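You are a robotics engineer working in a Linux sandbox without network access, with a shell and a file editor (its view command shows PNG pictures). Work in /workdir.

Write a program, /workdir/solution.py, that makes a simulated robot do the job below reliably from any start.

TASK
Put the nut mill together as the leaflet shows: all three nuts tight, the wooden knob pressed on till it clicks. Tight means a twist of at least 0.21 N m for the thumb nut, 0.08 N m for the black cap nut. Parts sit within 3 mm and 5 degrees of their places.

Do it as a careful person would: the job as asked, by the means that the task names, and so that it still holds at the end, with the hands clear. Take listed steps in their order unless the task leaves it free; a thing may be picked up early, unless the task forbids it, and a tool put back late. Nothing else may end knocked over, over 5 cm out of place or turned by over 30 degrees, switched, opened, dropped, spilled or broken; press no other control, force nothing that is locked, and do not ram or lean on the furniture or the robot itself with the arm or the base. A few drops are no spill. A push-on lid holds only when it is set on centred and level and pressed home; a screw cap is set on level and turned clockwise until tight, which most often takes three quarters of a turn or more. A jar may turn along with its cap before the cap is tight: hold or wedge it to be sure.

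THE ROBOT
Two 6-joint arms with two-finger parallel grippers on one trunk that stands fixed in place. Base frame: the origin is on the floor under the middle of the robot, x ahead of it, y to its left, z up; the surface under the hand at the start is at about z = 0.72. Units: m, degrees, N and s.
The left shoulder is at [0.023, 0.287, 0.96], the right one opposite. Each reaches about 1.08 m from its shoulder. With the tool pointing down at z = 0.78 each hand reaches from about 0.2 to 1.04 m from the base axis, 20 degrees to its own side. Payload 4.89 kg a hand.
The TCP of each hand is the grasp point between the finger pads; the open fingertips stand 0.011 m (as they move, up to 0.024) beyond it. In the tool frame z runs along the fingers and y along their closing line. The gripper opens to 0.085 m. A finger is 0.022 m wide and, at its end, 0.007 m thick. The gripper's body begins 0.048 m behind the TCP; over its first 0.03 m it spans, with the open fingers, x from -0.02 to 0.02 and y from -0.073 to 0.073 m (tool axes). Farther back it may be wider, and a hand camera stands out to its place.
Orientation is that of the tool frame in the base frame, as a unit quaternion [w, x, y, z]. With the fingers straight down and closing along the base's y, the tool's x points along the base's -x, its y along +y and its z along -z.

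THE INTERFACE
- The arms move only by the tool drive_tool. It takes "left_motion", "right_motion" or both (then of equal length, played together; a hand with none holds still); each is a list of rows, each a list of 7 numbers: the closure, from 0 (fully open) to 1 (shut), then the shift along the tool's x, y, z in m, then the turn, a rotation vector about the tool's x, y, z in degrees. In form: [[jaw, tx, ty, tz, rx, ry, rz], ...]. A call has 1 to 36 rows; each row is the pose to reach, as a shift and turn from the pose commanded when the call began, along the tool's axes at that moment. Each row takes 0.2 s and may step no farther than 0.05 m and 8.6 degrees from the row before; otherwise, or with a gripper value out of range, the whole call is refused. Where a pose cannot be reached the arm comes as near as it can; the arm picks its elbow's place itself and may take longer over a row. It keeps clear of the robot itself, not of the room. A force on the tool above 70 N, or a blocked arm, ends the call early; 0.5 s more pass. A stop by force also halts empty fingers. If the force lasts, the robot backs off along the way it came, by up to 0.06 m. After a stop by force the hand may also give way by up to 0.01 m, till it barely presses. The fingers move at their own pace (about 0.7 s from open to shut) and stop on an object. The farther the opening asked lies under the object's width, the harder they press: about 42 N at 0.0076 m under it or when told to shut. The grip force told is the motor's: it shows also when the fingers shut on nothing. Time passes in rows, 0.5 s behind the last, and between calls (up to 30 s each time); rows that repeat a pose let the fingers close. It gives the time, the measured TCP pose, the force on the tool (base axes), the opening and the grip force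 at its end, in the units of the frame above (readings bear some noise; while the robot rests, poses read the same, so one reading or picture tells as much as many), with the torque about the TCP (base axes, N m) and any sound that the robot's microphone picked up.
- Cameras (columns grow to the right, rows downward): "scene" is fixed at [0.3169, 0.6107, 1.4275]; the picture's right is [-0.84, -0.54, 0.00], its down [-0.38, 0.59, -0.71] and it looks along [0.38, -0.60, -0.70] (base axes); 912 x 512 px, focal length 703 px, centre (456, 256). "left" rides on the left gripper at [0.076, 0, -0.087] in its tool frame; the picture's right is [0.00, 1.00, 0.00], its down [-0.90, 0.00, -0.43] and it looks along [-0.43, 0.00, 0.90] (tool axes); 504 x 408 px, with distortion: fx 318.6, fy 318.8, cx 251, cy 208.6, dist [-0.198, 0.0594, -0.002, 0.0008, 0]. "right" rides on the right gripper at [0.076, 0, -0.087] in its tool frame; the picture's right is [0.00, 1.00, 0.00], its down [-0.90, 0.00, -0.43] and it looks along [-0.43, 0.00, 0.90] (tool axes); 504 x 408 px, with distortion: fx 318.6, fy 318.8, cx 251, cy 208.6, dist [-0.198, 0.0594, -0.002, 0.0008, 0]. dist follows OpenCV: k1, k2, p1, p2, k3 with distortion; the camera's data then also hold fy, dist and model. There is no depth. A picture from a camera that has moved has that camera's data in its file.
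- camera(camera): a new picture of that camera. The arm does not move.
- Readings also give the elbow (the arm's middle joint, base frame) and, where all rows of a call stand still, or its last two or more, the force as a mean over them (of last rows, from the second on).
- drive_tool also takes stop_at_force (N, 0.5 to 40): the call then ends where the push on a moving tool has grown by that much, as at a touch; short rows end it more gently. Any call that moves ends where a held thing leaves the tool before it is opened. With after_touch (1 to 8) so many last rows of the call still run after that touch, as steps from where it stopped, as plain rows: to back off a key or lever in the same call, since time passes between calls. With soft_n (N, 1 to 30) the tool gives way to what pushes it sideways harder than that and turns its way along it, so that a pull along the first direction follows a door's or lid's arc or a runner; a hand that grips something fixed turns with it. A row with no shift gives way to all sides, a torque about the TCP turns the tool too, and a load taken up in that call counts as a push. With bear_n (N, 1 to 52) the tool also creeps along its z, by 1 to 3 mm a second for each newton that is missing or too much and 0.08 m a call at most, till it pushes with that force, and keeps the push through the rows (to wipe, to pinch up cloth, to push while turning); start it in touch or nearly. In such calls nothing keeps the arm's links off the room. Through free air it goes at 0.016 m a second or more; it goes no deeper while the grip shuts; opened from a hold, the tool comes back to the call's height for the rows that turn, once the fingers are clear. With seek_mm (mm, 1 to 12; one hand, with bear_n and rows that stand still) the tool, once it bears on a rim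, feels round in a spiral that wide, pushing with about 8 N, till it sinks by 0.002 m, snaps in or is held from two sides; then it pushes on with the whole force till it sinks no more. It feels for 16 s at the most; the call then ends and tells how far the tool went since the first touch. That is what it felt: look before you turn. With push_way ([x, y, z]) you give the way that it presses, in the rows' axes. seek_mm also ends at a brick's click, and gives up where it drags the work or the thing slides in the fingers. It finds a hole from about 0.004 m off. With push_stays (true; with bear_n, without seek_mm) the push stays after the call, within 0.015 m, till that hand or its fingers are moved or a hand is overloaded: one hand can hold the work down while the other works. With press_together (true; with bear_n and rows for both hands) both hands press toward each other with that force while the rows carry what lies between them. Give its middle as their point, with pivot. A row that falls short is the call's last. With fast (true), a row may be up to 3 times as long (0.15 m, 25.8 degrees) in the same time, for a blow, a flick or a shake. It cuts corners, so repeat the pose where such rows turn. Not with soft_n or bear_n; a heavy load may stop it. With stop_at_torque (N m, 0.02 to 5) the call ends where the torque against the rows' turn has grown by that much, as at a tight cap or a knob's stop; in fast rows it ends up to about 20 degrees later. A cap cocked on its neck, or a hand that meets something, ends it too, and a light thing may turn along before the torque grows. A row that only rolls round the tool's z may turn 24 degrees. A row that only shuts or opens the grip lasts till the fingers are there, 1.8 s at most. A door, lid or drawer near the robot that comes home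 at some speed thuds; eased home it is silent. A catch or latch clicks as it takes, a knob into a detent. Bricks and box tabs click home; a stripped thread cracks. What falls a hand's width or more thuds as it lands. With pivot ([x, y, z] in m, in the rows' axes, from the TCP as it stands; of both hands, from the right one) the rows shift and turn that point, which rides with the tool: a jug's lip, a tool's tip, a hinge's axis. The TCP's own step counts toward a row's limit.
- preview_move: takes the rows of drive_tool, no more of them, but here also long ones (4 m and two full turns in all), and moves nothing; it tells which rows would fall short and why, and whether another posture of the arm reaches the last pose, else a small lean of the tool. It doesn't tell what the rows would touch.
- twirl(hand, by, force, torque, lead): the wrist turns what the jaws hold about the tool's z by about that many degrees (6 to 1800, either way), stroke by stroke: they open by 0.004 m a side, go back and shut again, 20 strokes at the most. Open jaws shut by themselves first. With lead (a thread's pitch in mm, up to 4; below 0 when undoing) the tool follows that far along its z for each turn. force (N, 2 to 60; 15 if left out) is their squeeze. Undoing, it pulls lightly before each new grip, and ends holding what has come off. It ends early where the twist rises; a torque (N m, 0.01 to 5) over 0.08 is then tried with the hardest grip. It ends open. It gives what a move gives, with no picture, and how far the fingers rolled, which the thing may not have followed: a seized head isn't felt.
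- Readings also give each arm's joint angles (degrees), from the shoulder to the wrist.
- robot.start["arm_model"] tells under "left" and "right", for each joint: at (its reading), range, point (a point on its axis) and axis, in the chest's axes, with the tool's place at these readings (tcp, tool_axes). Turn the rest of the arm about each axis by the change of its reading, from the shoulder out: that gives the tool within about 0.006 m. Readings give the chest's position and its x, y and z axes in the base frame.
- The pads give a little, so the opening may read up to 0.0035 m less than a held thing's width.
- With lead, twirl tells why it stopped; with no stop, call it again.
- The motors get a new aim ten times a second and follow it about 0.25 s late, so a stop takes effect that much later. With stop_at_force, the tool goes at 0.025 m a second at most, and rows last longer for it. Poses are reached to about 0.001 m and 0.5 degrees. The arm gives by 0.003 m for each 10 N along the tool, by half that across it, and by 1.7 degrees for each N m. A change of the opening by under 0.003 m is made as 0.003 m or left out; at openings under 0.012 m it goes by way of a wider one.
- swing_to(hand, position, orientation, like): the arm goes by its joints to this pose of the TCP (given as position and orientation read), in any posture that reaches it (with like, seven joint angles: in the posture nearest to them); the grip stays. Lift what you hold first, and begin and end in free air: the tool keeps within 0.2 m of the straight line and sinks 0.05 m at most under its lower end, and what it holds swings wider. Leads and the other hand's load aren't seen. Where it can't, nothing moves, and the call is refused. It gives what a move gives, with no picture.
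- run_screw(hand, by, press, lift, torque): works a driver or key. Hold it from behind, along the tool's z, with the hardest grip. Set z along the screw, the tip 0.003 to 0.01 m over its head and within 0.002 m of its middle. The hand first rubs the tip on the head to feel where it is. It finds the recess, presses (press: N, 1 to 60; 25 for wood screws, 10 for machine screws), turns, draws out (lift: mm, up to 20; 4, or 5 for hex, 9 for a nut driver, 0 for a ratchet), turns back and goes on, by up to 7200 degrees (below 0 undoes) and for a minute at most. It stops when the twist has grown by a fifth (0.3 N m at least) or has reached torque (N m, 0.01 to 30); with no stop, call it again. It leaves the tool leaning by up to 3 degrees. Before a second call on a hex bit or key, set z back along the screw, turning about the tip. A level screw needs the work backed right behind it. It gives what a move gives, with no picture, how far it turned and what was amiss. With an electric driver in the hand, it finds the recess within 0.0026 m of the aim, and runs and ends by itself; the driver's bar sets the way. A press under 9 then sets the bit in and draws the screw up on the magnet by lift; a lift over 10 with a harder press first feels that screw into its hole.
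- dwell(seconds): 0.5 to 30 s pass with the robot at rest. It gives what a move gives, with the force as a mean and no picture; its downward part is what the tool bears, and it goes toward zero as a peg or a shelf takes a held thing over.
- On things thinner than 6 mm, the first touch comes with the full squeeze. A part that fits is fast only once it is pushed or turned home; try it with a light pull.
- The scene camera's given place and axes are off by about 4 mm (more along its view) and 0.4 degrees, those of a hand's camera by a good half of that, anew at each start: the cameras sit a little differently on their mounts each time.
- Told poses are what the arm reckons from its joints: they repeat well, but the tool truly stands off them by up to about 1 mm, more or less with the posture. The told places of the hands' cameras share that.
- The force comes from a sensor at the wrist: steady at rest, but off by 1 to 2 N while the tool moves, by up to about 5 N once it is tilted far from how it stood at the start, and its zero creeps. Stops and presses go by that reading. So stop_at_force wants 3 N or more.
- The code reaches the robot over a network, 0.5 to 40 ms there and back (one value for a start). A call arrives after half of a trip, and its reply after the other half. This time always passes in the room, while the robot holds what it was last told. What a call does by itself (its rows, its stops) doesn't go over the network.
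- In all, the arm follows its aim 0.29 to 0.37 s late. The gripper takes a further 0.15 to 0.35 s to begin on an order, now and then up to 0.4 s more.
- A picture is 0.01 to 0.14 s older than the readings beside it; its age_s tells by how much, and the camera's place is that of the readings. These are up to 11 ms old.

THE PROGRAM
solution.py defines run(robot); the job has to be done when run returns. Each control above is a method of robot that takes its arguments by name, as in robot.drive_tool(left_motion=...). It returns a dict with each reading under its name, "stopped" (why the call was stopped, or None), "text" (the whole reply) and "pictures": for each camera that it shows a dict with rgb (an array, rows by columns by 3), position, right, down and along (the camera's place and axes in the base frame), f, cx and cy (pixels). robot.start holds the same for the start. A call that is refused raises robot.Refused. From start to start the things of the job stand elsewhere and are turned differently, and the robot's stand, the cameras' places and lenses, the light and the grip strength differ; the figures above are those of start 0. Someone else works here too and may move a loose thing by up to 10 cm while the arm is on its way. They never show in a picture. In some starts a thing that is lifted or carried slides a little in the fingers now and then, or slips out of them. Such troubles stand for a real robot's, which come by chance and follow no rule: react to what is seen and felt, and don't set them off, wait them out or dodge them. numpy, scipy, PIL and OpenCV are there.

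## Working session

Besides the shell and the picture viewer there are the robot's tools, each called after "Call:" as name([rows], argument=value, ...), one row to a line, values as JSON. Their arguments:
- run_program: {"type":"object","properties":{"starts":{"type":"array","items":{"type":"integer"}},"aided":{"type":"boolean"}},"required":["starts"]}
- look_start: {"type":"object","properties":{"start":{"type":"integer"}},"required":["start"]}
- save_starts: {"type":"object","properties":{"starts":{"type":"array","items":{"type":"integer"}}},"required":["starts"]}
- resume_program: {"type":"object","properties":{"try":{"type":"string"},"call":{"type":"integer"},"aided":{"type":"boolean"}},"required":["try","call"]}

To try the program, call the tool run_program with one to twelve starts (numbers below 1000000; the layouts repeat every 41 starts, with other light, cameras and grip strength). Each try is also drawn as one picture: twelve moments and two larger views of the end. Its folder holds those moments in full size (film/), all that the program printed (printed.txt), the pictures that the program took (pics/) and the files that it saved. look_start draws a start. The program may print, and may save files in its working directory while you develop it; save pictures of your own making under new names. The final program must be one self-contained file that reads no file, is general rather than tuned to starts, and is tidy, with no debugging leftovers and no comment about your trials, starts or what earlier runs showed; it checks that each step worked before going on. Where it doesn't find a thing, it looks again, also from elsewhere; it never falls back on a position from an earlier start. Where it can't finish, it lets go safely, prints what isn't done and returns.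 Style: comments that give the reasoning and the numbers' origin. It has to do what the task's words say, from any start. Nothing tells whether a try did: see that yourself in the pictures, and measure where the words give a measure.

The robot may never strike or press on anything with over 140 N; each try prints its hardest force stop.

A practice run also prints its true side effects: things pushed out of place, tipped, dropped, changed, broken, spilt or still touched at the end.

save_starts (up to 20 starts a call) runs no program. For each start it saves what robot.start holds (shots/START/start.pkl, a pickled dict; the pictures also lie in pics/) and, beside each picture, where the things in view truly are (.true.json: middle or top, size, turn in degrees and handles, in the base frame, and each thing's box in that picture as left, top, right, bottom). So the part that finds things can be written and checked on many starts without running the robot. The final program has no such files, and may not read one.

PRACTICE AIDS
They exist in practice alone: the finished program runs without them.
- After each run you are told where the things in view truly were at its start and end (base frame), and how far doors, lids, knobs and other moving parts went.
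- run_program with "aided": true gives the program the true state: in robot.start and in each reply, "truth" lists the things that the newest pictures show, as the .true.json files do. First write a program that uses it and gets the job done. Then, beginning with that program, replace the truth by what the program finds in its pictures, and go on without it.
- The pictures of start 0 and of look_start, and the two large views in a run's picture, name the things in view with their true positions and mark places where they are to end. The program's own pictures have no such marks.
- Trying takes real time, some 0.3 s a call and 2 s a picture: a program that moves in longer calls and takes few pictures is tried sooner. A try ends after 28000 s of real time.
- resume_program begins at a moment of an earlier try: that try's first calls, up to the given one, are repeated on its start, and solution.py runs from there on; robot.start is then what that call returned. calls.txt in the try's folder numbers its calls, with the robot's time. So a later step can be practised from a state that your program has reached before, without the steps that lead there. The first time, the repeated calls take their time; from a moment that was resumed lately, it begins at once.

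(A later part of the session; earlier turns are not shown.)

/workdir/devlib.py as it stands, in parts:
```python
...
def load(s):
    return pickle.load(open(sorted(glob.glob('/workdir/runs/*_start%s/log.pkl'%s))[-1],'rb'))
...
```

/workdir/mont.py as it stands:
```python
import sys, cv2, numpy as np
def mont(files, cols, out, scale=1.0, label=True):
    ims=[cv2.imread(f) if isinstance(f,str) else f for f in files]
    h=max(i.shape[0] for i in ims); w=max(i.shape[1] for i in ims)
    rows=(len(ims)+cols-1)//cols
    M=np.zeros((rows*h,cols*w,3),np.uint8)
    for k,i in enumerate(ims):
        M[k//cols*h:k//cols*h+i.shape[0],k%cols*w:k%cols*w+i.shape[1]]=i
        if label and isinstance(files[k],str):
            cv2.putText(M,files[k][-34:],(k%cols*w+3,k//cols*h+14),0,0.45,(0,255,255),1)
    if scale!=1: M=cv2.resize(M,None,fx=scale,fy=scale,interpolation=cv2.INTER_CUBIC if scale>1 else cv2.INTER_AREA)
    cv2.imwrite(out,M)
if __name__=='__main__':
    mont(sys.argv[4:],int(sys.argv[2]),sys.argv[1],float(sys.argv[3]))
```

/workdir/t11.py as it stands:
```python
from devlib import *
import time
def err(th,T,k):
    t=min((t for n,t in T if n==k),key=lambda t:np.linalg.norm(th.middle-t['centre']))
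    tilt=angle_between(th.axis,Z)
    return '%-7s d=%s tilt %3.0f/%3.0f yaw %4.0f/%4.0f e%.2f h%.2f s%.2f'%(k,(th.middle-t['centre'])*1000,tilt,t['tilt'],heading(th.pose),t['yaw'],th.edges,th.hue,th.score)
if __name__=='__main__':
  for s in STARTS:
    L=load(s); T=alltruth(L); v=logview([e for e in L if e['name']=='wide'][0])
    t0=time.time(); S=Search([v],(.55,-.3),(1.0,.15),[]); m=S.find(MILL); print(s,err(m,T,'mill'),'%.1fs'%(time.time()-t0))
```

```bash
cd /workdir && cat src/90_job.py; cat devlib.py
```

```text
# ---------------------------------------------------------------- working on parts that are in the mill

def easiest(bench, arms, options, gaps, things):
    """Arms with options that they can carry out, the easiest first. An option is a list of tool poses."""
    costs = np.array([strain(arm.side, options, gaps, things).max(1) for arm in arms])
    for side, k in zip(*np.unravel_index(np.argsort(costs, axis=None)[:np.isfinite(costs).sum()], costs.shape)):
        yield arms[side], options[k]


def go_to_easiest(bench, options, gaps, things):
    """Brings a hand to the first pose of the easiest option; gives the arm and the option."""
    for arm, poses in itertools.islice(easiest(bench, bench.arms, np.array(options), gaps, things), 20):
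        if bench.try_to_go(arm, poses[0], gaps[0]):
            return arm, poses
    raise Trouble("neither hand gets there")


# Tool poses, seen from the tip of the shut fingers.
POKES = [turn(Z, toward) @ turn(Y, lean) @ turn(Z, roll - toward) @ DOWN @ shift(z=-fingertip(0))
         for lean in (0, 15, 30) for toward in range(0, 360, 45 if lean else 360) for roll in range(0, 360, 45)]


def from_above(width):
    """Grips across something upright, seen from the floor that it stands on; the pads' lower corners stay 2.5 mm over that."""
    return [shift(z=(2.5 + 11 * np.sin(np.radians(abs(lean)))) * MM) @ turn(Y, lean) @ DOWN @ shift(z=-fingertip(width))
            for lean in (0, 15, -15, 30, -30)]


# ---------------------------------------------------------------- the drawer

DRAWER_HOME = shift(0, -5.5 * MM, 10 * MM)
LANE = Shape("drawer's lane", [box(-60, 60, -200, -60, 9, 70), box(-25, 25, -225, -190, 20, 70)], 20)


def drawer_pose(inside, lift, dip=0):
    """The drawer in the mill's frame with its back so many mm inside the opening and over its floor, dipped by some degrees."""
    return shift(0, (inside - 59.8) * MM, (10 + lift) * MM) @ turn(X, -dip) @ shift(y=-54 * MM)


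def insert_drawer(bench):
    """Puts the drawer in as far as the finger inside it allows: then it is more than half in and can't tip out."""
    drawer, mill = bench.part(DRAWER), bench.mill
    lane = Thing(LANE, mill.pose)
    for part in bench.loose(drawer):
        if clearance(skin_balls(part), [lane], table=-np.inf) < 0:
            clear_away(bench, part, [lane])
    bench.locate(drawer)
    # It has 4.4 mm of play in height. It enters with its back dipped, which keeps its front above the boards' pegs.
    way = np.array([drawer_pose(-10, 20, 4), drawer_pose(-10, 1.8, 4), drawer_pose(16, 1.8, 4), drawer_pose(36, 2.2),
                    drawer_pose(64, 1.5)])
    arm = take(bench, drawer, (mill.pose @ way)[None], [lane]).arm
    insert(bench, arm, mill, way, 4 * MM)
    let_go(bench, arm)
    drawer.pose = mill.pose @ drawer_pose(64, 0)
    bench.mounted.append(drawer)


def fit_drawer(bench):
    drawer, mill = bench.part(DRAWER), bench.mill
    if drawer not in bench.mounted:
        insert_drawer(bench)
    # The knob's end is 86 mm before the drawer's middle; the shut fingers are up to 14 mm thick on that side.
    start, end = (apply(inverse(mill.pose), drawer.pose[:3, 3])[1] - 0.112, DRAWER_HOME[1, 3] - 0.1)
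    options = [[mill.pose @ shift(0, y, 0.029) @ poke for y in (start, end)] for poke in POKES]
    arm, (first, last) = go_to_easiest(bench, options, (0,), bench.obstacles(drawer))
    inward = mill.pose[:3, 1]
    arm.move(frame(0.012 * inward) @ last, step=2 * MM, stop_at_force=5)
    arm.move(frame(-0.015 * inward) @ arm.aim)
    drawer.pose = mill.pose @ DRAWER_HOME
    view = bench.look_at(arm, apply(drawer.pose, (0, -0.06, 0.03)), 0.25, aslant(unit(inward - 2 * Z), 0))
    bench.refit_mill(view)
    shifted = [shift(*(-out * MM * inward)) @ drawer.pose for out in range(0, 50, 5)]
    drawer.pose, score = max((fit(DRAWER, pose, [view], (0.5, 4, 0.05, 0.05, 0.05, 0.5), [mill], at=pose) for pose in shifted),
                             key=lambda pair: pair[1])
    if score < 0.15:
        bench.mounted.remove(drawer)
    if score < 0.15 or apart(drawer.pose, mill.pose @ DRAWER_HOME)[0] > 2 * MM:
        raise Trouble("the drawer isn't shut")


# ---------------------------------------------------------------- the nuts

PITCH = 1.25 * MM
NUT_WIDTH, NUT_OPENING = 0.0296, 0.038

# `grip` is the tool's pose at the start of a stroke, seen from the nut's seat; `span` the degrees that a stroke may have.
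Twirl = collections.namedtuple("Twirl", "speed arm grip span step")


def best_twirl(arms, centre, things, other=None):
    """The arm and the grip that turn an upright nut fastest. `other`: the balls of the other arm, if it is near."""
    best = None
    for k, grip in enumerate(from_above(NUT_WIDTH)):
        # The robot allows 24 degrees a row for a roll about the tool's own axis, and 8.6 for any other turn.
        step, poses = 8 if k else 22, np.array([turn(Z, -angle) @ grip for angle in range(0, 360, 10)])
        for arm in arms:
            tools = frame(centre) @ poses
            usable = np.isfinite(strain(arm.side, tools, (NUT_OPENING, NUT_WIDTH), things))
            usable &= posture(arm.side, tools @ STANDOFF)[0] > 2
            if other is not None:
                usable &= [gap_between(balls, other) > 15 * MM for balls in arm_balls(arm.side, tools, NUT_OPENING)]
            for first in np.flatnonzero(usable & ~np.roll(usable, 1)):
                span = 10 * (np.argmin(np.roll(usable, -first)) - 1)
                speed = span / (0.4 * span / step + 5)  # there and back at 0.2 s a row, and 5 s for the jaws
                if span >= 30 and (not best or speed > best.speed):
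                    best = Twirl(speed, arm, poses[first], span, step)
        if best and best.span > 200:
            break
    return best


class Spanner:
    """A hand round a nut. Angles count clockwise from the start of the stroke."""

    def __init__(self, bench, twirl, nut, seat, angle=0, lead=PITCH):
        """Puts the open jaws round the nut, whose seat is so many mm high."""
        if not twirl:
            raise Trouble(f"neither hand can turn the {nut.shape.name}")
        self.arm, self.twirl, self.angle, self.lead = twirl.arm, twirl, angle, lead
        self.centre = np.r_[nut.pose[:2, 3], bench.mill.pose[2, 3] + seat * MM]
        bench.go(self.arm, self.pose(angle) @ STANDOFF, NUT_OPENING)
        bench.refit_mill(self.arm.look())
        self.centre[:2] = nut.pose[:2, 3]
        close_in(self.arm, self.pose(angle))

    def pose(self, angle):
        # Each stroke follows the thread down to the same height; the pads are long enough for the nut at any height.
        return frame(self.centre + Z * self.lead * (self.twirl.span - angle) / 360) @ turn(Z, -angle) @ self.twirl.grip

    def turn_to(self, angle, **options):
        angle = np.clip(angle, 0, self.twirl.span)
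        angles = np.linspace(self.angle, angle, 2 + int(abs(angle - self.angle) / self.twirl.step))
        stopped = self.arm.drive([self.pose(each) for each in angles[1:]], **options)
        self.angle = (15 - heading(self.arm.aim @ inverse(self.twirl.grip))) % 360 - 15 if stopped else angle
        return stopped

    def grip(self):
        self.arm.set_jaws(0)
        return holds(self.arm, NUT_WIDTH)

    def release(self):
        self.arm.set_jaws(NUT_OPENING)

    def twist(self):
        return self.arm.twist(self.centre)

    def stroke(self, torque):
        """Turns to the end of the stroke or until the twist has grown by `torque`: briskly while the nut runs
        free, then in steps of 3 degrees. Gives the twist that falls away as the jaws open."""
        idle, wary = self.twist(), 0
        while self.angle < self.twirl.span - 1 and self.twist() - idle < torque:
            if wary:
                self.turn_to(self.angle + 3)
                wary -= self.twist() - idle < 0.05
            else:
                wary = 5 if self.turn_to(self.twirl.span, stop_at_torque=0.08) else 0
        loaded = self.twist()
        self.release()
        return loaded - self.twist()


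def tighten(bench, twirl, nut, seat, least):
    """Screws a nut down to its seat (mm high) and to well over the least twist (N m) that counts as tight."""
    spanner, turned = Spanner(bench, twirl, nut, seat), 0
    while turned < 12 * 360:  # the threads have under 8 turns
        if not spanner.grip():
            bench.mounted.remove(nut)
            nut.score = 0.0
            raise Trouble(f"the {nut.shape.name} has come off")
        twist = spanner.stroke(least + 0.09)  # the reading is good to about 0.03 N m
        if twist > least + 0.05:
            break
        turned += max(spanner.angle, 60)
        spanner.turn_to(0)
    else:
        raise Trouble(f"the {nut.shape.name} doesn't get tight")
    back_off(spanner.arm)
    nut.pose[2, 3] = spanner.centre[2]
    height = height_above(bench, nut, nut.pose, spanner.arm.look())
    if height is not None and height > 2.5 * MM:
        raise Trouble(f"the {nut.shape.name} is stuck on its thread")


def fit_thumb_nut(bench, index, x):
    nut = bench.part(NUT, index)
    mount(bench, nut, 161, 169, 2.5, x)  # it slides down the stud to where the thread begins
    centre = apply(bench.mill.pose, (x * MM, 0, 0.154))
    tighten(bench, best_twirl(bench.arms, centre, bench.obstacles(nut)), nut, 154, 0.21)


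# ---------------------------------------------------------------- the crank, its cap nut and its knob

def square_shaft(bench):
    """Turns the shaft's square parallel to the mill. The jaws do that as they shut on it, unless they meet two
    corners; then they try again at another angle."""
    shaft, floor = bench.part(SHAFT), bench.mill.pose @ shift(z=0.176)
    options = [[floor @ turn(Z, spin) @ grip @ STANDOFF, floor @ turn(Z, spin) @ grip, floor @ turn(Z, spin + 24) @ grip]
               for grip in from_above(8.6 * MM) for spin in range(0, 360, 90)]
    arm, (_, *poses) = go_to_easiest(bench, options, (0.022, 8.6 * MM), bench.obstacles(shaft))
    bench.refit_mill(arm.look())
    straight, askew = bench.mill.pose @ shift(z=0.176) @ inverse(floor) @ np.array(poses)
    for pose in (straight, askew):
        close_in(arm, pose)
        arm.set_jaws(0)
        squared = 7.8 * MM < arm.gap < 10 * MM  # 8.6 across the flats, 12.2 across the corners, 7.5 on the thread
        arm.drive(between(arm.aim, straight, 3 * MM))
        arm.set_jaws(0.022)
        if squared:
            return back_off(arm)
    raise Trouble("the shaft's square can't be felt")


def fit_crank(bench):
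    square_shaft(bench)
    mount(bench, bench.part(CRANK), 176, SHAFT_TOP)


def find_crank(bench):
    """Looks which way the crank points; gives the degrees from the mill's x, counter-clockwise."""
    crank, hub = bench.part(CRANK), bench.mill.pose @ shift(z=0.176)
    view = bench.look_at(bench.arms[0], hub[:3, 3], 0.27, aslant(-Z, 14))
    bench.refit_mill(view)
    hub = bench.mill.pose @ shift(z=0.176)
    fits = [fit(CRANK, hub @ turn(Z, yaw), [view], (0.5, 0.5, 0.05, 0.3, 3, 5), widths=(6, 3, 1.5, 0.6), at=hub @ turn(Z, yaw))
            for yaw in range(0, 360, 6)]
    crank.pose = max(fits, key=lambda pair: pair[1])[0]
    refit_crank(bench, view)
    return heading(inverse(hub) @ crank.pose)


def block_crank(bench, centre, things):
    """Puts one hand's shut fingers into the crank's path, since the shaft would turn along with the cap nut.
    Gives the other hand's way to turn the nut."""
    pointing = heading(inverse(bench.mill.pose) @ bench.part(CRANK).pose)
    tools = [bench.mill.pose @ turn(Z, pointing - ahead) @ shift(0.072, 0, 0.177) @ turn(Y, lean) @ turn(Z, roll) @ DOWN
             @ shift(z=-fingertip(0)) for ahead in range(30, 331, 15) for lean in (45, 58) for roll in range(0, 360, 90)]
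    options, found = np.array([[tool @ STANDOFF, tool] for tool in tools]), []
    for arm in bench.arms:
        for _, poses in itertools.islice(easiest(bench, [arm], options, (0,), bench.obstacles()), 0, 60, 3):
            twirl = best_twirl([bench.other(arm)], centre, things, arm_balls(arm.side, poses[1], 0))
            if twirl:
                found.append((twirl, arm, poses))
    for twirl, arm, (outside, inside) in sorted(found, key=lambda option: -option[0].speed)[:10]:
        if bench.try_to_go(arm, outside, 0):
            close_in(arm, inside)
            bench.busy = arm
            return twirl
    raise Trouble("neither hand can hold the crank")


def fit_cap(bench):
    cap = bench.part(CAP)
    mount(bench, cap, 196, SHAFT_TOP, 2.5)
    find_crank(bench)
    things = bench.obstacles(cap, bench.part(CRANK))
    twirl = block_crank(bench, apply(bench.mill.pose, (0, 0, 0.188)), things)
    tighten(bench, twirl, cap, 188, 0.08)
    bench.park(twirl.arm)
    back_off(bench.busy)
    bench.busy = None


def point_crank(bench):
    """Turns the crank by its cap nut until it points along the mill's x, as in the leaflet."""
    cap, crank = bench.part(CAP), bench.part(CRANK)
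    for _ in range(6):
        off = find_crank(bench)
        if abs(off) < 2.5:
            return
        twirl = best_twirl(bench.arms, cap.pose[:3, 3], bench.obstacles(cap, crank))
        spanner = Spanner(bench, twirl, cap, 188, 0 if off > 0 or not twirl else twirl.span, 0)
        start = spanner.angle
        if spanner.grip():
            spanner.turn_to(start + off)
        spanner.release()
        back_off(spanner.arm)
        swept = about(crank.pose[:3, 3], turn(Z, start - spanner.angle))
        for part in [crank] + [part for part in bench.mounted if part.shape is KNOB]:
            part.pose = swept @ part.pose
    raise Trouble("the crank doesn't stay where it is put")


def fit_knob(bench):
    knob, crank = bench.part(KNOB), bench.part(CRANK)
    for arm in bench.arms:
        arm.sounds = arm.sounds if knob in bench.mounted else ""
    mount(bench, knob, 12, 27, 9, 85, crank)  # it needs only to stand on the pin
    if not any("click" in arm.sounds for arm in bench.arms):
        top = apply(knob.pose, (0, 0, 0.036))
        options = [[frame(top + above * Z) @ poke for above in (0.03, 0)] for poke in POKES]
        arm, (above, pressed) = go_to_easiest(bench, options, (0,), bench.obstacles(knob))
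        arm.move(pressed, step=3 * MM, stop_at_force=5)
        for force in (15, 30, 42, 52):  # push fits take 5 to 45 N
            if "click" not in arm.sounds:
                arm.press(-Z, force, 8)
        arm.move(above)
        if "click" not in arm.sounds:
            raise Trouble("the knob doesn't click")


# ---------------------------------------------------------------- the job

# The leaflet's steps in their order. Heights are in mm above the mill's underside.
STEPS = [
    ("find the parts", Bench.survey),
    ("drawer", fit_drawer),
    ("grinding ring", lambda bench: mount(bench, bench.part(RING), 80, 92)),
    ("hopper", lambda bench: mount(bench, bench.part(HOPPER), 91.5, 104)),
    ("grinding shaft", lambda bench: mount(bench, bench.part(SHAFT), SHAFT_SEAT, 126)),
    ("bridge", lambda bench: mount(bench, bench.part(BRIDGE), 146, SHAFT_TOP)),
    ("first thumb nut", lambda bench: fit_thumb_nut(bench, 0, 63)),
    ("second thumb nut", lambda bench: fit_thumb_nut(bench, 1, -63)),
    ("bush", lambda bench: mount(bench, bench.part(BUSH), 146.5, SHAFT_TOP)),
    ("collar", lambda bench: mount(bench, bench.part(COLLAR), 164, SHAFT_TOP)),
    ("crank", fit_crank),
    ("cap nut", fit_cap),
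    ("crank turned for the knob", point_crank),
    ("knob", fit_knob),
    ("crank as in the leaflet", point_crank)]


def persist(bench, name, step, tries=5):
    """Does a step; after trouble it frees the hands, looks where the mill is and begins the step again."""
    for attempt in range(tries):
        try:
            if attempt:
                recover(bench)
                if bench.mill:
                    bench.check_mill()
            step(bench)
            return True
        except Trouble as trouble:
            print(f"{name}: {trouble}")
    return False


def run(robot):
    bench = Bench(robot)
    for number, (name, step) in enumerate(STEPS):
        if not persist(bench, name, step):
            print("Not done:", ", ".join(name for name, _ in STEPS[number:]))
            with contextlib.suppress(Trouble):
                recover(bench)
            break
    else:
        print("The nut mill is put together.")
    for arm in bench.arms:
        with contextlib.suppress(Trouble):
            bench.park(arm)
import glob,pickle,sys,os
exec(''.join(open(f).read() for f in sorted(glob.glob('/workdir/src/[0-9]*.py'))))
from mont import mont
np.set_printoptions(precision=2,suppress=True,linewidth=160)
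def draw(view,things,scale=3,crop=None,others=(),gamma=.7,size=None):
    im=(255*(view.rgb[...,::-1]/255)**gamma).astype(np.uint8)
    im=cv2.resize(im,None,fx=scale,fy=scale,interpolation=cv2.INTER_CUBIC); allp=[]
    for t in things:
        P,T,w=outline_in(view,t,[o for o in others if o is not t])
        px=(view.pixels(apply(t.pose,P))+.5)*scale-.5; allp.append(px)
        for (u,v),ww in zip(px,w): cv2.circle(im,(int(u*16),int(v*16)),12,(0,255,0) if ww>.8 else (255,0,255),-1,cv2.LINE_AA,4)
    if crop:
        c=(view.pixels(things[0].middle)*scale).astype(int); h=int(crop*scale/2)
        im=cv2.copyMakeBorder(im,h,h,h,h,0); c=np.clip(c,0,view.size*scale); im=im[c[1]:c[1]+2*h,c[0]:c[0]+2*h]
    if size: im=cv2.resize(im,(size,size),interpolation=cv2.INTER_AREA)
    return cv2.rotate(im,cv2.ROTATE_180)
def bundle(name,obs,keys,corr=None,widths=(4,3,2,1.5,1,.8,.6,.6,.6),slack=(10,10,10,10,10,10),ds=1.5,verbose=True):
    """obs: list of [pose, [views]]; fits dims (keys), poses, and the correction matrices in corr (list of arrays, changed in place)"""
    corr=corr or []; d0=dict(D[name]); p0=[o[0].copy() for o in obs]
    for width in widths:
        sh=make(name); base,_=sh.gather('edges',sh.step); dd=[]
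        for k in keys:
            s2=make(name,**{k:D[name][k]+1e-4}); r2,_=s2.gather('edges',s2.step)
            dd.append((r2[:,:3]-base[:,:3])/1e-4 if len(r2)==len(base) else 0*base[:,:3])
        from scipy.spatial import cKDTree
        tree=cKDTree(base[:,:3]); n=len(keys)+6*len(obs)+6*len(corr); B=[]
        for i,(pose,views) in enumerate(obs):
            for v in views:
                P,T,w=outline_in(v,Thing(sh,pose))
                if not len(P): continue
                seen,px,nm,rt=linearise(v,pose,P,T); J=np.zeros((len(P),n)); ro=rt@(inverse(v.pose)@pose)[:3,:3]; idx=tree.query(P)[1]
                for j in range(len(keys)): J[:,j]=np.sum(ro*dd[j][idx],1)
                a=len(keys)+6*i; J[:,a:a+6]=np.c_[ro,np.cross(P,ro)]
                for j,c in enumerate(corr):
                    if c is v.mount: a=len(keys)+6*len(obs)+6*j; J[:,a:a+6]=-np.c_[rt,np.cross(seen,rt)]
                B.append((J,*v.edge_peaks(sh,px,nm,np.ceil(2*width+.5)),w))
        J,o,s,w=(np.concatenate(c) for c in zip(*B))
        U=np.repeat((MM,np.pi/180),3)
        sig=np.r_[np.full(len(keys),ds),np.tile(np.array(slack)*U,len(obs)),np.tile(np.array([2,2,2,.2,.2,.2])*U,len(corr))]
        cur=np.concatenate([[D[name][k]-d0[k] for k in keys]]+[unscrew(inverse(a)@b[0]) for a,b in zip(p0,obs)]+[unscrew(inverse(NOMINAL_MOUNT)@c) for c in corr])
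        st,H=robust_step(J,o,s,w,np.diag(sig**-2.),-cur/sig**2,width)
        for j,k in enumerate(keys): D[name][k]+=st[j]
        for i in range(len(obs)): obs[i][0]=obs[i][0]@screw(st[len(keys)+6*i:][:6])
        for j,c in enumerate(corr): c[:]=c@screw(st[len(keys)+6*len(obs)+6*j:][:6])
    if verbose:
        sd=np.sqrt(np.diag(np.linalg.inv(H+np.diag(sig**-2.))))
        m=np.take_along_axis(o-(J@st)[:,None],np.argmax(s/(1+((o-(J@st)[:,None])/.8)**2)**2,1)[:,None],1)[:,0]
        print(name,' '.join('%s=%.2f(%.2f)'%(k,D[name][k],sd[j]*.5) for j,k in enumerate(keys)),'med|r|=%.2f'%np.median(abs(m)))
        for c in corr: print(' corr',unscrew(inverse(NOMINAL_MOUNT)@c)/U)
    return make(name)

def logview(e,mount=None,gain=None):
    return View(e['pic'],frame(*e['pose']),NOMINAL_MOUNT.copy() if mount is None else mount,np.ones(3) if gain is None else gain,e.get('last',{}).get(e['hand']+'_finger_gap',.0853))
SHORT={'white bush':'bush','blue collar':'collar','thumb nut':'nut','black cap nut':'cap','mill crank':'crank','grinding ring':'ring','red hopper':'hopper','catch drawer':'drawer','mill body':'mill','grinding shaft':'shaft','black bridge':'bridge','wooden knob':'knob','hopper board':'lboard','mill parts board':'rboard'}
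def load(s):
    return pickle.load(open(sorted(glob.glob('/workdir/runs/*_start%s/log.pkl'%s))[-1],'rb'))
def alltruth(L):
    T={}
    for e in L:
        for t in e['truth'] or []:
            if t['name'] in SHORT and not any(k[0]==SHORT[t['name']] and np.linalg.norm(np.subtract(v['centre'],t['centre']))<.01 for k,v in T.items()): T[SHORT[t['name']],len(T)]=t
    return [(k[0],t) for k,t in T.items()]
def p6(pose): return unscrew(pose)*np.repeat((1000,57.296),3)
def ortho(views,pose,half,res=.0005):
    g=np.stack(np.meshgrid(np.arange(-half[0],half[0],res),np.arange(half[1],-half[1],-res)),-1); P=apply(pose,np.dstack([g,0*g[...,0]]))
    ims=[]
    for v in views:
        px=v.pixels(P).astype(np.float32); im=cv2.remap(v.rgb,px,None,cv2.INTER_CUBIC); m=cv2.remap(v.unblocked,px,None,cv2.INTER_LINEAR)>.99
        im[~m]=np.nan; ims.append(im)
    return np.nan_to_num(np.nanmedian(ims,0)).clip(0,255).astype(np.uint8)[...,::-1]

SH=dict(mill=MILL,lboard=LEFT_BOARD,rboard=RIGHT_BOARD,drawer=DRAWER,ring=RING,hopper=HOPPER,shaft=SHAFT,bridge=BRIDGE,nut=NUT,bush=BUSH,collar=COLLAR,crank=CRANK,cap=CAP,knob=KNOB)
def from_truth(n,t): return Thing(SH[n],frame(t['centre'])@turn(Z,t['yaw'])@frame(-SH[n].middle))
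STARTS=sorted(int(d.split('start')[1].split('/')[0]) for d in glob.glob('/workdir/runs/01[89]_start*/log.pkl'))

_o=open('/workdir/dev/olddims.py').read(); exec(_o[:_o.index('TABLE_Z =')])
```

```bash
cd /workdir && ls runs runs/019_start63 dev v | head -120; python - <<'E'
import pickle
s=pickle.load(open('shots/0/start.pkl','rb'))
for k,v in s.items():
    print(k, str(v)[:200].replace('\n',' '))
f=pickle.load(open('v/found41.pkl','rb')) if 0 else None
E
cat dev/exlib.py | head -80
```

```text
dev:
base.py
ex1.py
ex2.py
ex3.py
ex4.py
ex5.py
ex6.py
ex7.py
ex8.py
exlib.py
olddims.py

runs:
004_start1
005_start1
006_start20
007_start5
008_start0
008_start11
008_start3
008_start7
009_start9
010_start20
010_start33
011_start5
012_start5
013_start5
014_start5
015_start5
016_start5
017_start5
018_start41
018_start42
018_start44
018_start63
019_start43
019_start45
019_start46
019_start47
019_start48
019_start49
019_start50
019_start51
019_start52
019_start53
019_start54
019_start55

v:
a.png
b.png
c.png
found41.pkl
found42.pkl
found43.pkl
found44.pkl
found45.pkl
found46.pkl
found47.pkl
found48.pkl
found49.pkl
found50.pkl
found51.pkl
found52.pkl
found53.pkl
found54.pkl
found55.pkl
found63.pkl
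knob5.pkl
o1.txt
o2.txt
prof
stopped None
text t: 0.0 left_position: [0.6483, 0.1188, 1.0051] left_orientation: [0.0, 0.0, 1.0, -0.001] left_contact_force: [0.0, 0.0, 0.0] left_moment: [0.0, 0.0, 0.0] left_finger_gap: 0.0853 left_grasp_force: 0.0 
t 0.0
left_position [0.6483, 0.1188, 1.0051]
left_orientation [0.0, 0.0, 1.0, -0.001]
left_contact_force [0.0, 0.0, 0.0]
left_moment [0.0, 0.0, 0.0]
left_finger_gap 0.0853
left_grasp_force 0.0
left_joint angles [15.4, 23.4, 0.0, 81.9, 105.3, 90.0, 15.4]
left_elbow [0.2211, 0.3679, 1.35]
right_position [0.6532, -0.3816, 1.0193]
right_orientation [0.0, 0.0, 1.0, -0.002]
right_contact_force [0.0, 0.0, 0.0]
right_moment [0.0, 0.0, 0.0]
right_finger_gap 0.0853
right_grasp_force 0.2
right_joint angles [-9.2, 14.1, 0.0, 92.4, 106.5, 90.2, -9.2]
right_elbow [0.1628, -0.43, 1.3718]
chest position [-0.0002, 0.0, 0.9599]
chest axes [[1.0, -0.0002, 0.0], [0.0002, 1.0, 0.0], [0.0, 0.0, 1.0]]
pictures {'scene': {'position': array([0.3169, 0.6107, 1.4275]), 'right': array([-0.8415, -0.5402,  0.    ]), 'down': array([-0.3798,  0.5916, -0.7112]), 'along': array([ 0.3842, -0.5985, -0.703 ]), 'f': 703.4
arm_model {'left': {'at': [15.38, 23.39, 0.0, 81.87, 105.3, 89.95, 15.35], 'range': [[-170.0, 170.0], [-95.0, 112.0], [0.0, 0.0], [2.0, 164.0], [-66.0, 273.0], [-170.0, 170.0], [-175.0, 175.0]], 'point': [[0.06

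import pickle,os
np.set_printoptions(precision=2,suppress=True,linewidth=170)
SHORT={'white bush':'bush','blue collar':'collar','thumb nut':'nut','black cap nut':'cap','mill crank':'crank','grinding ring':'ring','red hopper':'hopper','catch drawer':'drawer','mill body':'mill','grinding shaft':'shaft','black bridge':'bridge','wooden knob':'knob'}
SH={n:make(n) for n in SHORT.values()}
LOG=[]
def orient(yaw,lean=0,toward=0):
    return turn(Z,toward)@turn(Y,-lean)@turn(Z,yaw-toward)@DOWN
def viewpose(arm,target,dist,R):
    cam=R@arm.mount
    return frame(np.asarray(target)-cam[:3,2]*dist-cam[:3,3])@R
def from_truth(t):
    sh=SH[SHORT[t['name']]]
    return Thing(sh,frame(t['centre'])@turn(Z,t['yaw'])@frame(-sh.middle))
def st(arm,tag=''):
    r=arm.readings; extra={k:v for k,v in r.items() if not(k.startswith('left_') or k.startswith('right_') or k.startswith('chest') or k in('text','pictures','truth','t','stopped') or 'joints allow' in k)}
    print(tag,'t',r['t'],'p',arm.pose[:3,3]*1000,'F',arm.force,'M',arm.read('moment'),'gap %.1f'%(arm.gap*1000),'grip',arm.read('grasp_force'),(r['stopped'] or '')[:90],{k:v for k,v in extra.items() if not k.startswith('stopped')})
def go(arm,pose,high=None):
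    if high:
        a=arm.aim.copy(); b=pose.copy(); a[2,3]=max(a[2,3],high); b[2,3]=max(b[2,3],high)
        mid=glide(a,b)
        if not arm.reaches(mid) and arm.reaches(glide(a,b,True)): mid=glide(a,b,True)
        s=arm.drive(glide(arm.aim,a)+mid+glide(b,pose))
    else: s=arm.move(pose)
    if s: st(arm,'STOPPED')
def shot(arm,tag):
    r=arm.robot.camera(camera=arm.side); pic=r['pictures'][arm.side]
    LOG.append(dict(name=tag,hand=arm.side,pic=pic,pose=(arm.pose[:3,3],arm.pose[:3,:3]),truth=r.get('truth'),last={arm.side+'_finger_gap':arm.gap},mount=arm.mount.copy()))
    arm.truth=r.get('truth')
    return View(pic,arm.pose,arm.mount,arm.gap)
def tell(arm,name,mill):
    for t in arm.truth or []:
        if SHORT.get(t['name'])==name: print('   truth',name,apply(inverse(mill.pose),t['centre'])*1000,t['yaw'],t['tilt'])
def p6(pose): return unscrew(pose)*np.repeat((1000,57.296),3)
def restore(robot,path):
    S=pickle.load(open(path,'rb')); L,R=Arm(robot,'left'),Arm(robot,'right')
    for a in(L,R): a.mount[:]=S['mounts'][a.side]; a.mill=Thing(SH['mill'],S['mills'][a.side]); a.opening=S.get('open',{}).get(a.side,FULL_GAP)
    T={n:Thing(SH[n.rstrip('2')],p) for n,p in S['T'].items()}
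    return L,R,T
def store(L,R,T):
    pickle.dump(dict(T={n:t.pose for n,t in T.items()},mills={a.side:a.mill.pose for a in(L,R)},mounts={a.side:a.mount for a in(L,R)},open={a.side:a.opening for a in(L,R)}),open('state.pkl','wb'))
def topgrasp(tipz,width,yaw,at=(0,0)):
    return shift(at[0],at[1],tipz+fingertip(width))@turn(Z,yaw)@DOWN
def pick(arm,th,G,width,extra=.02,high=.93,lift=.93):
    P=th.pose@G; arm.opening=min(FULL_GAP,width+extra)
    go(arm,P@shift(z=-.05),high); s=arm.move(P,stop_at_force=10)
    arm.set_jaws(0); st(arm,'gripped '+th.shape.name)
    arm.load=Thing(th.shape,inverse(arm.pose)@th.pose)
    up=arm.aim.copy(); up[2,3]=lift; arm.move(up); inhand(arm)
def inhand(arm,v=None):
    v=v or shot(arm,'held '+arm.load.shape.name); old=arm.load.pose
    free,s0=fit(arm.load.shape,old,[v],(1.5,1.5,1.5,3,3,3),held=True)
    arm.load.pose,sc=fit(arm.load.shape,old,[v],(1.5,1.5,.01,.1,.1,3),held=True)
    print('  in hand',p6(inverse(old)@arm.load.pose),'at',arm.load.pose[:3,3]*1000,'score %.2f'%sc,'free',p6(inverse(old)@free),'%.2f'%s0)
    return v
def hover(arm,target,h,high=.99):
    go(arm,shift(z=h)@target@inverse(arm.load.pose),high)
def lower(arm,target,over=.002,f=8):
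    s=arm.move(shift(z=-over)@target@inverse(arm.load.pose),stop_at_force=f)
    st(arm,'lowered'); print('  part vs target',p6(inverse(target)@arm.pose@arm.load.pose))
def release(arm,width,extra=.012,up=.05):
    arm.set_jaws(width+extra); arm.move(arm.aim@shift(z=-up)); arm.load=None
def check(arm,th,others=(),yaws=(0,60),d=.2):
    vs=[]
    for yaw in yaws:
        P=viewpose(arm,th.middle,d,orient(yaw,15,yaw)); arm.opening=FULL_GAP
        if arm.reaches(P): go(arm,P,1.0); vs.append(shot(arm,'set '+th.shape.name))
    th.pose,sc=fit(th.shape,th.pose,vs,(4,4,4,4,4,4),others); print('check',th.shape.name,p6(inverse(arm.mill.pose)@th.pose),'%.2f'%sc); tell(arm,th.shape.name,arm.mill)
def run(robot):
    try: main(robot)
    finally: pickle.dump(LOG,open('log.pkl','wb'))
PARK={'left':frame((.5,.42,1.02))@DOWN,'right':frame((.5,-.42,1.02))@DOWN}

_take=Arm.take_reply
TRACE=open('trace.txt','w')
def _take2(self,reply,on_course=1.0):
    aim=self.aim; r=_take(self,reply,on_course)
    extra={k:v for k,v in reply.items() if not(k.startswith('left_') or k.startswith('right_') or k.startswith('chest') or k in('text','pictures','truth','t','stopped') or 'joints allow' in k or k.startswith('stopped'))}
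    print(reply['t'],self.side[0],self.pose[:3,3]*1000,'off',(self.pose-aim)[:3,3]*1000,'F',self.force,'gap %.1f'%(self.gap*1000),(r or '')[:100],extra or '',file=TRACE,flush=True)
    return rls: cannot access 'runs/019_start63': No such file or directory
```

```bash
cd /workdir && cat t12.py; tail -30 runs/017_start5/calls.txt; grep -rhi -E "heard|sound|click|thud" runs/*/printed.txt runs/*/calls.txt | head -20
```

```text
from t11 import *
def side(s,hand,L,T,m):
    n=hand[0]+'board'; t0=time.time()
    mount=NOMINAL_MOUNT.copy(); gain=np.ones(3); E=[e for e in L if e['name']=='survey' and e['hand']==hand]; vs=[logview(e,mount,gain) for e in E]
    sg=1 if hand=='left' else -1; c=m.middle[:2]+(0,.28*sg)
    b=Search(vs,c-.12,c+.12,[m]).find(SH[n]); calibrate(mount,[b,m],vs); face(b,vs,[m]); (b.score<.25 or abs(wrap(heading(b.pose)+90))>30) and print(s,err(b,T,n))
    P=apply(b.pose,np.random.uniform((-.13,-.09,.008),(.13,.09,.008),(200,3)))
    gain[:]=PINE_RGB/np.median(np.vstack([sample(v.rgb,v.pixels(P))[sample(v.unblocked,v.pixels(P))>.99] for v in vs]),0)
    vs=[logview(e,mount,gain) for e in E]
    S=Search(vs,b.middle[:2]-(.19,.22),b.middle[:2]+(.2,.22),[m,b]); out={n:b.pose,'mill':m.pose,'mount':mount,'gain':gain}
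    for k in ('hopper','drawer','ring','shaft') if hand=='left' else ('bridge','crank','bush','collar','nut','nut2','cap','knob'):
        t0=time.time(); th=S.find(SH[k.rstrip('2')],[b.pose@shift(-.016,-.0663,.008)]*(k=='shaft')); S.known.append(th); out[k]=th.pose; line=err(th,T,k.rstrip('2'))
        t=min((t for n,t in T if n==k.rstrip('2')),key=lambda t:np.linalg.norm(th.middle-t['centre']))
        tilt=angle_between(th.axis,Z); tilt=min(tilt,180-tilt) if k in('collar',) else tilt
        bad=np.linalg.norm(th.middle-t['centre'])>.003 or abs(tilt-t['tilt'])>6 or th.score<.3
        if bad or len(sys.argv)>1: print(s,'BAD' if bad else '   ',line,'%.1fs'%(time.time()-t0))
    return out
if __name__=='__main__':
  for s in STARTS[int(sys.argv.pop()[1:])::2] if sys.argv[1][0]=='h' else map(int,sys.argv[1:]):
    L=load(s); T=alltruth(L); m=from_truth('mill',dict(T)['mill'])
    pickle.dump({h:side(s,h,L,T,m) for h in('right','left')},open('v/found%d.pkl'%s,'wb'))
353 851.6 s camera
354 852.8 s drive_tool
355 852.8 s camera
356 853.8 s drive_tool
357 855.3 s drive_tool
358 856.4 s drive_tool
359 862.5 s drive_tool
360 864.2 s drive_tool
361 864.3 s camera
362 867.0 s drive_tool
363 867.0 s camera
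364 870.7 s drive_tool
365 871.8 s drive_tool
366 873.3 s drive_tool
367 874.2 s drive_tool
368 874.3 s camera
369 876.4 s drive_tool
370 876.5 s camera
371 878.1 s drive_tool
372 890.8 s drive_tool
373 893.1 s drive_tool
374 893.2 s camera
375 895.6 s drive_tool
376 895.6 s camera
377 898.0 s drive_tool
378 898.0 s camera
379 900.4 s drive_tool
380 901.5 s drive_tool
381 903.4 s drive_tool
382 903.4 s camera
twirl t 421.1 p [ 692.4 -195.8  915.8] F [-0.4 -0.5  0.8] M [ 0.09 -0.05  0.01] gap 0.0 grip 21.3 the grip shut on nothing {'heard': 'thud', 'fingers rolled': 140.0, 'strokes': 2}
```

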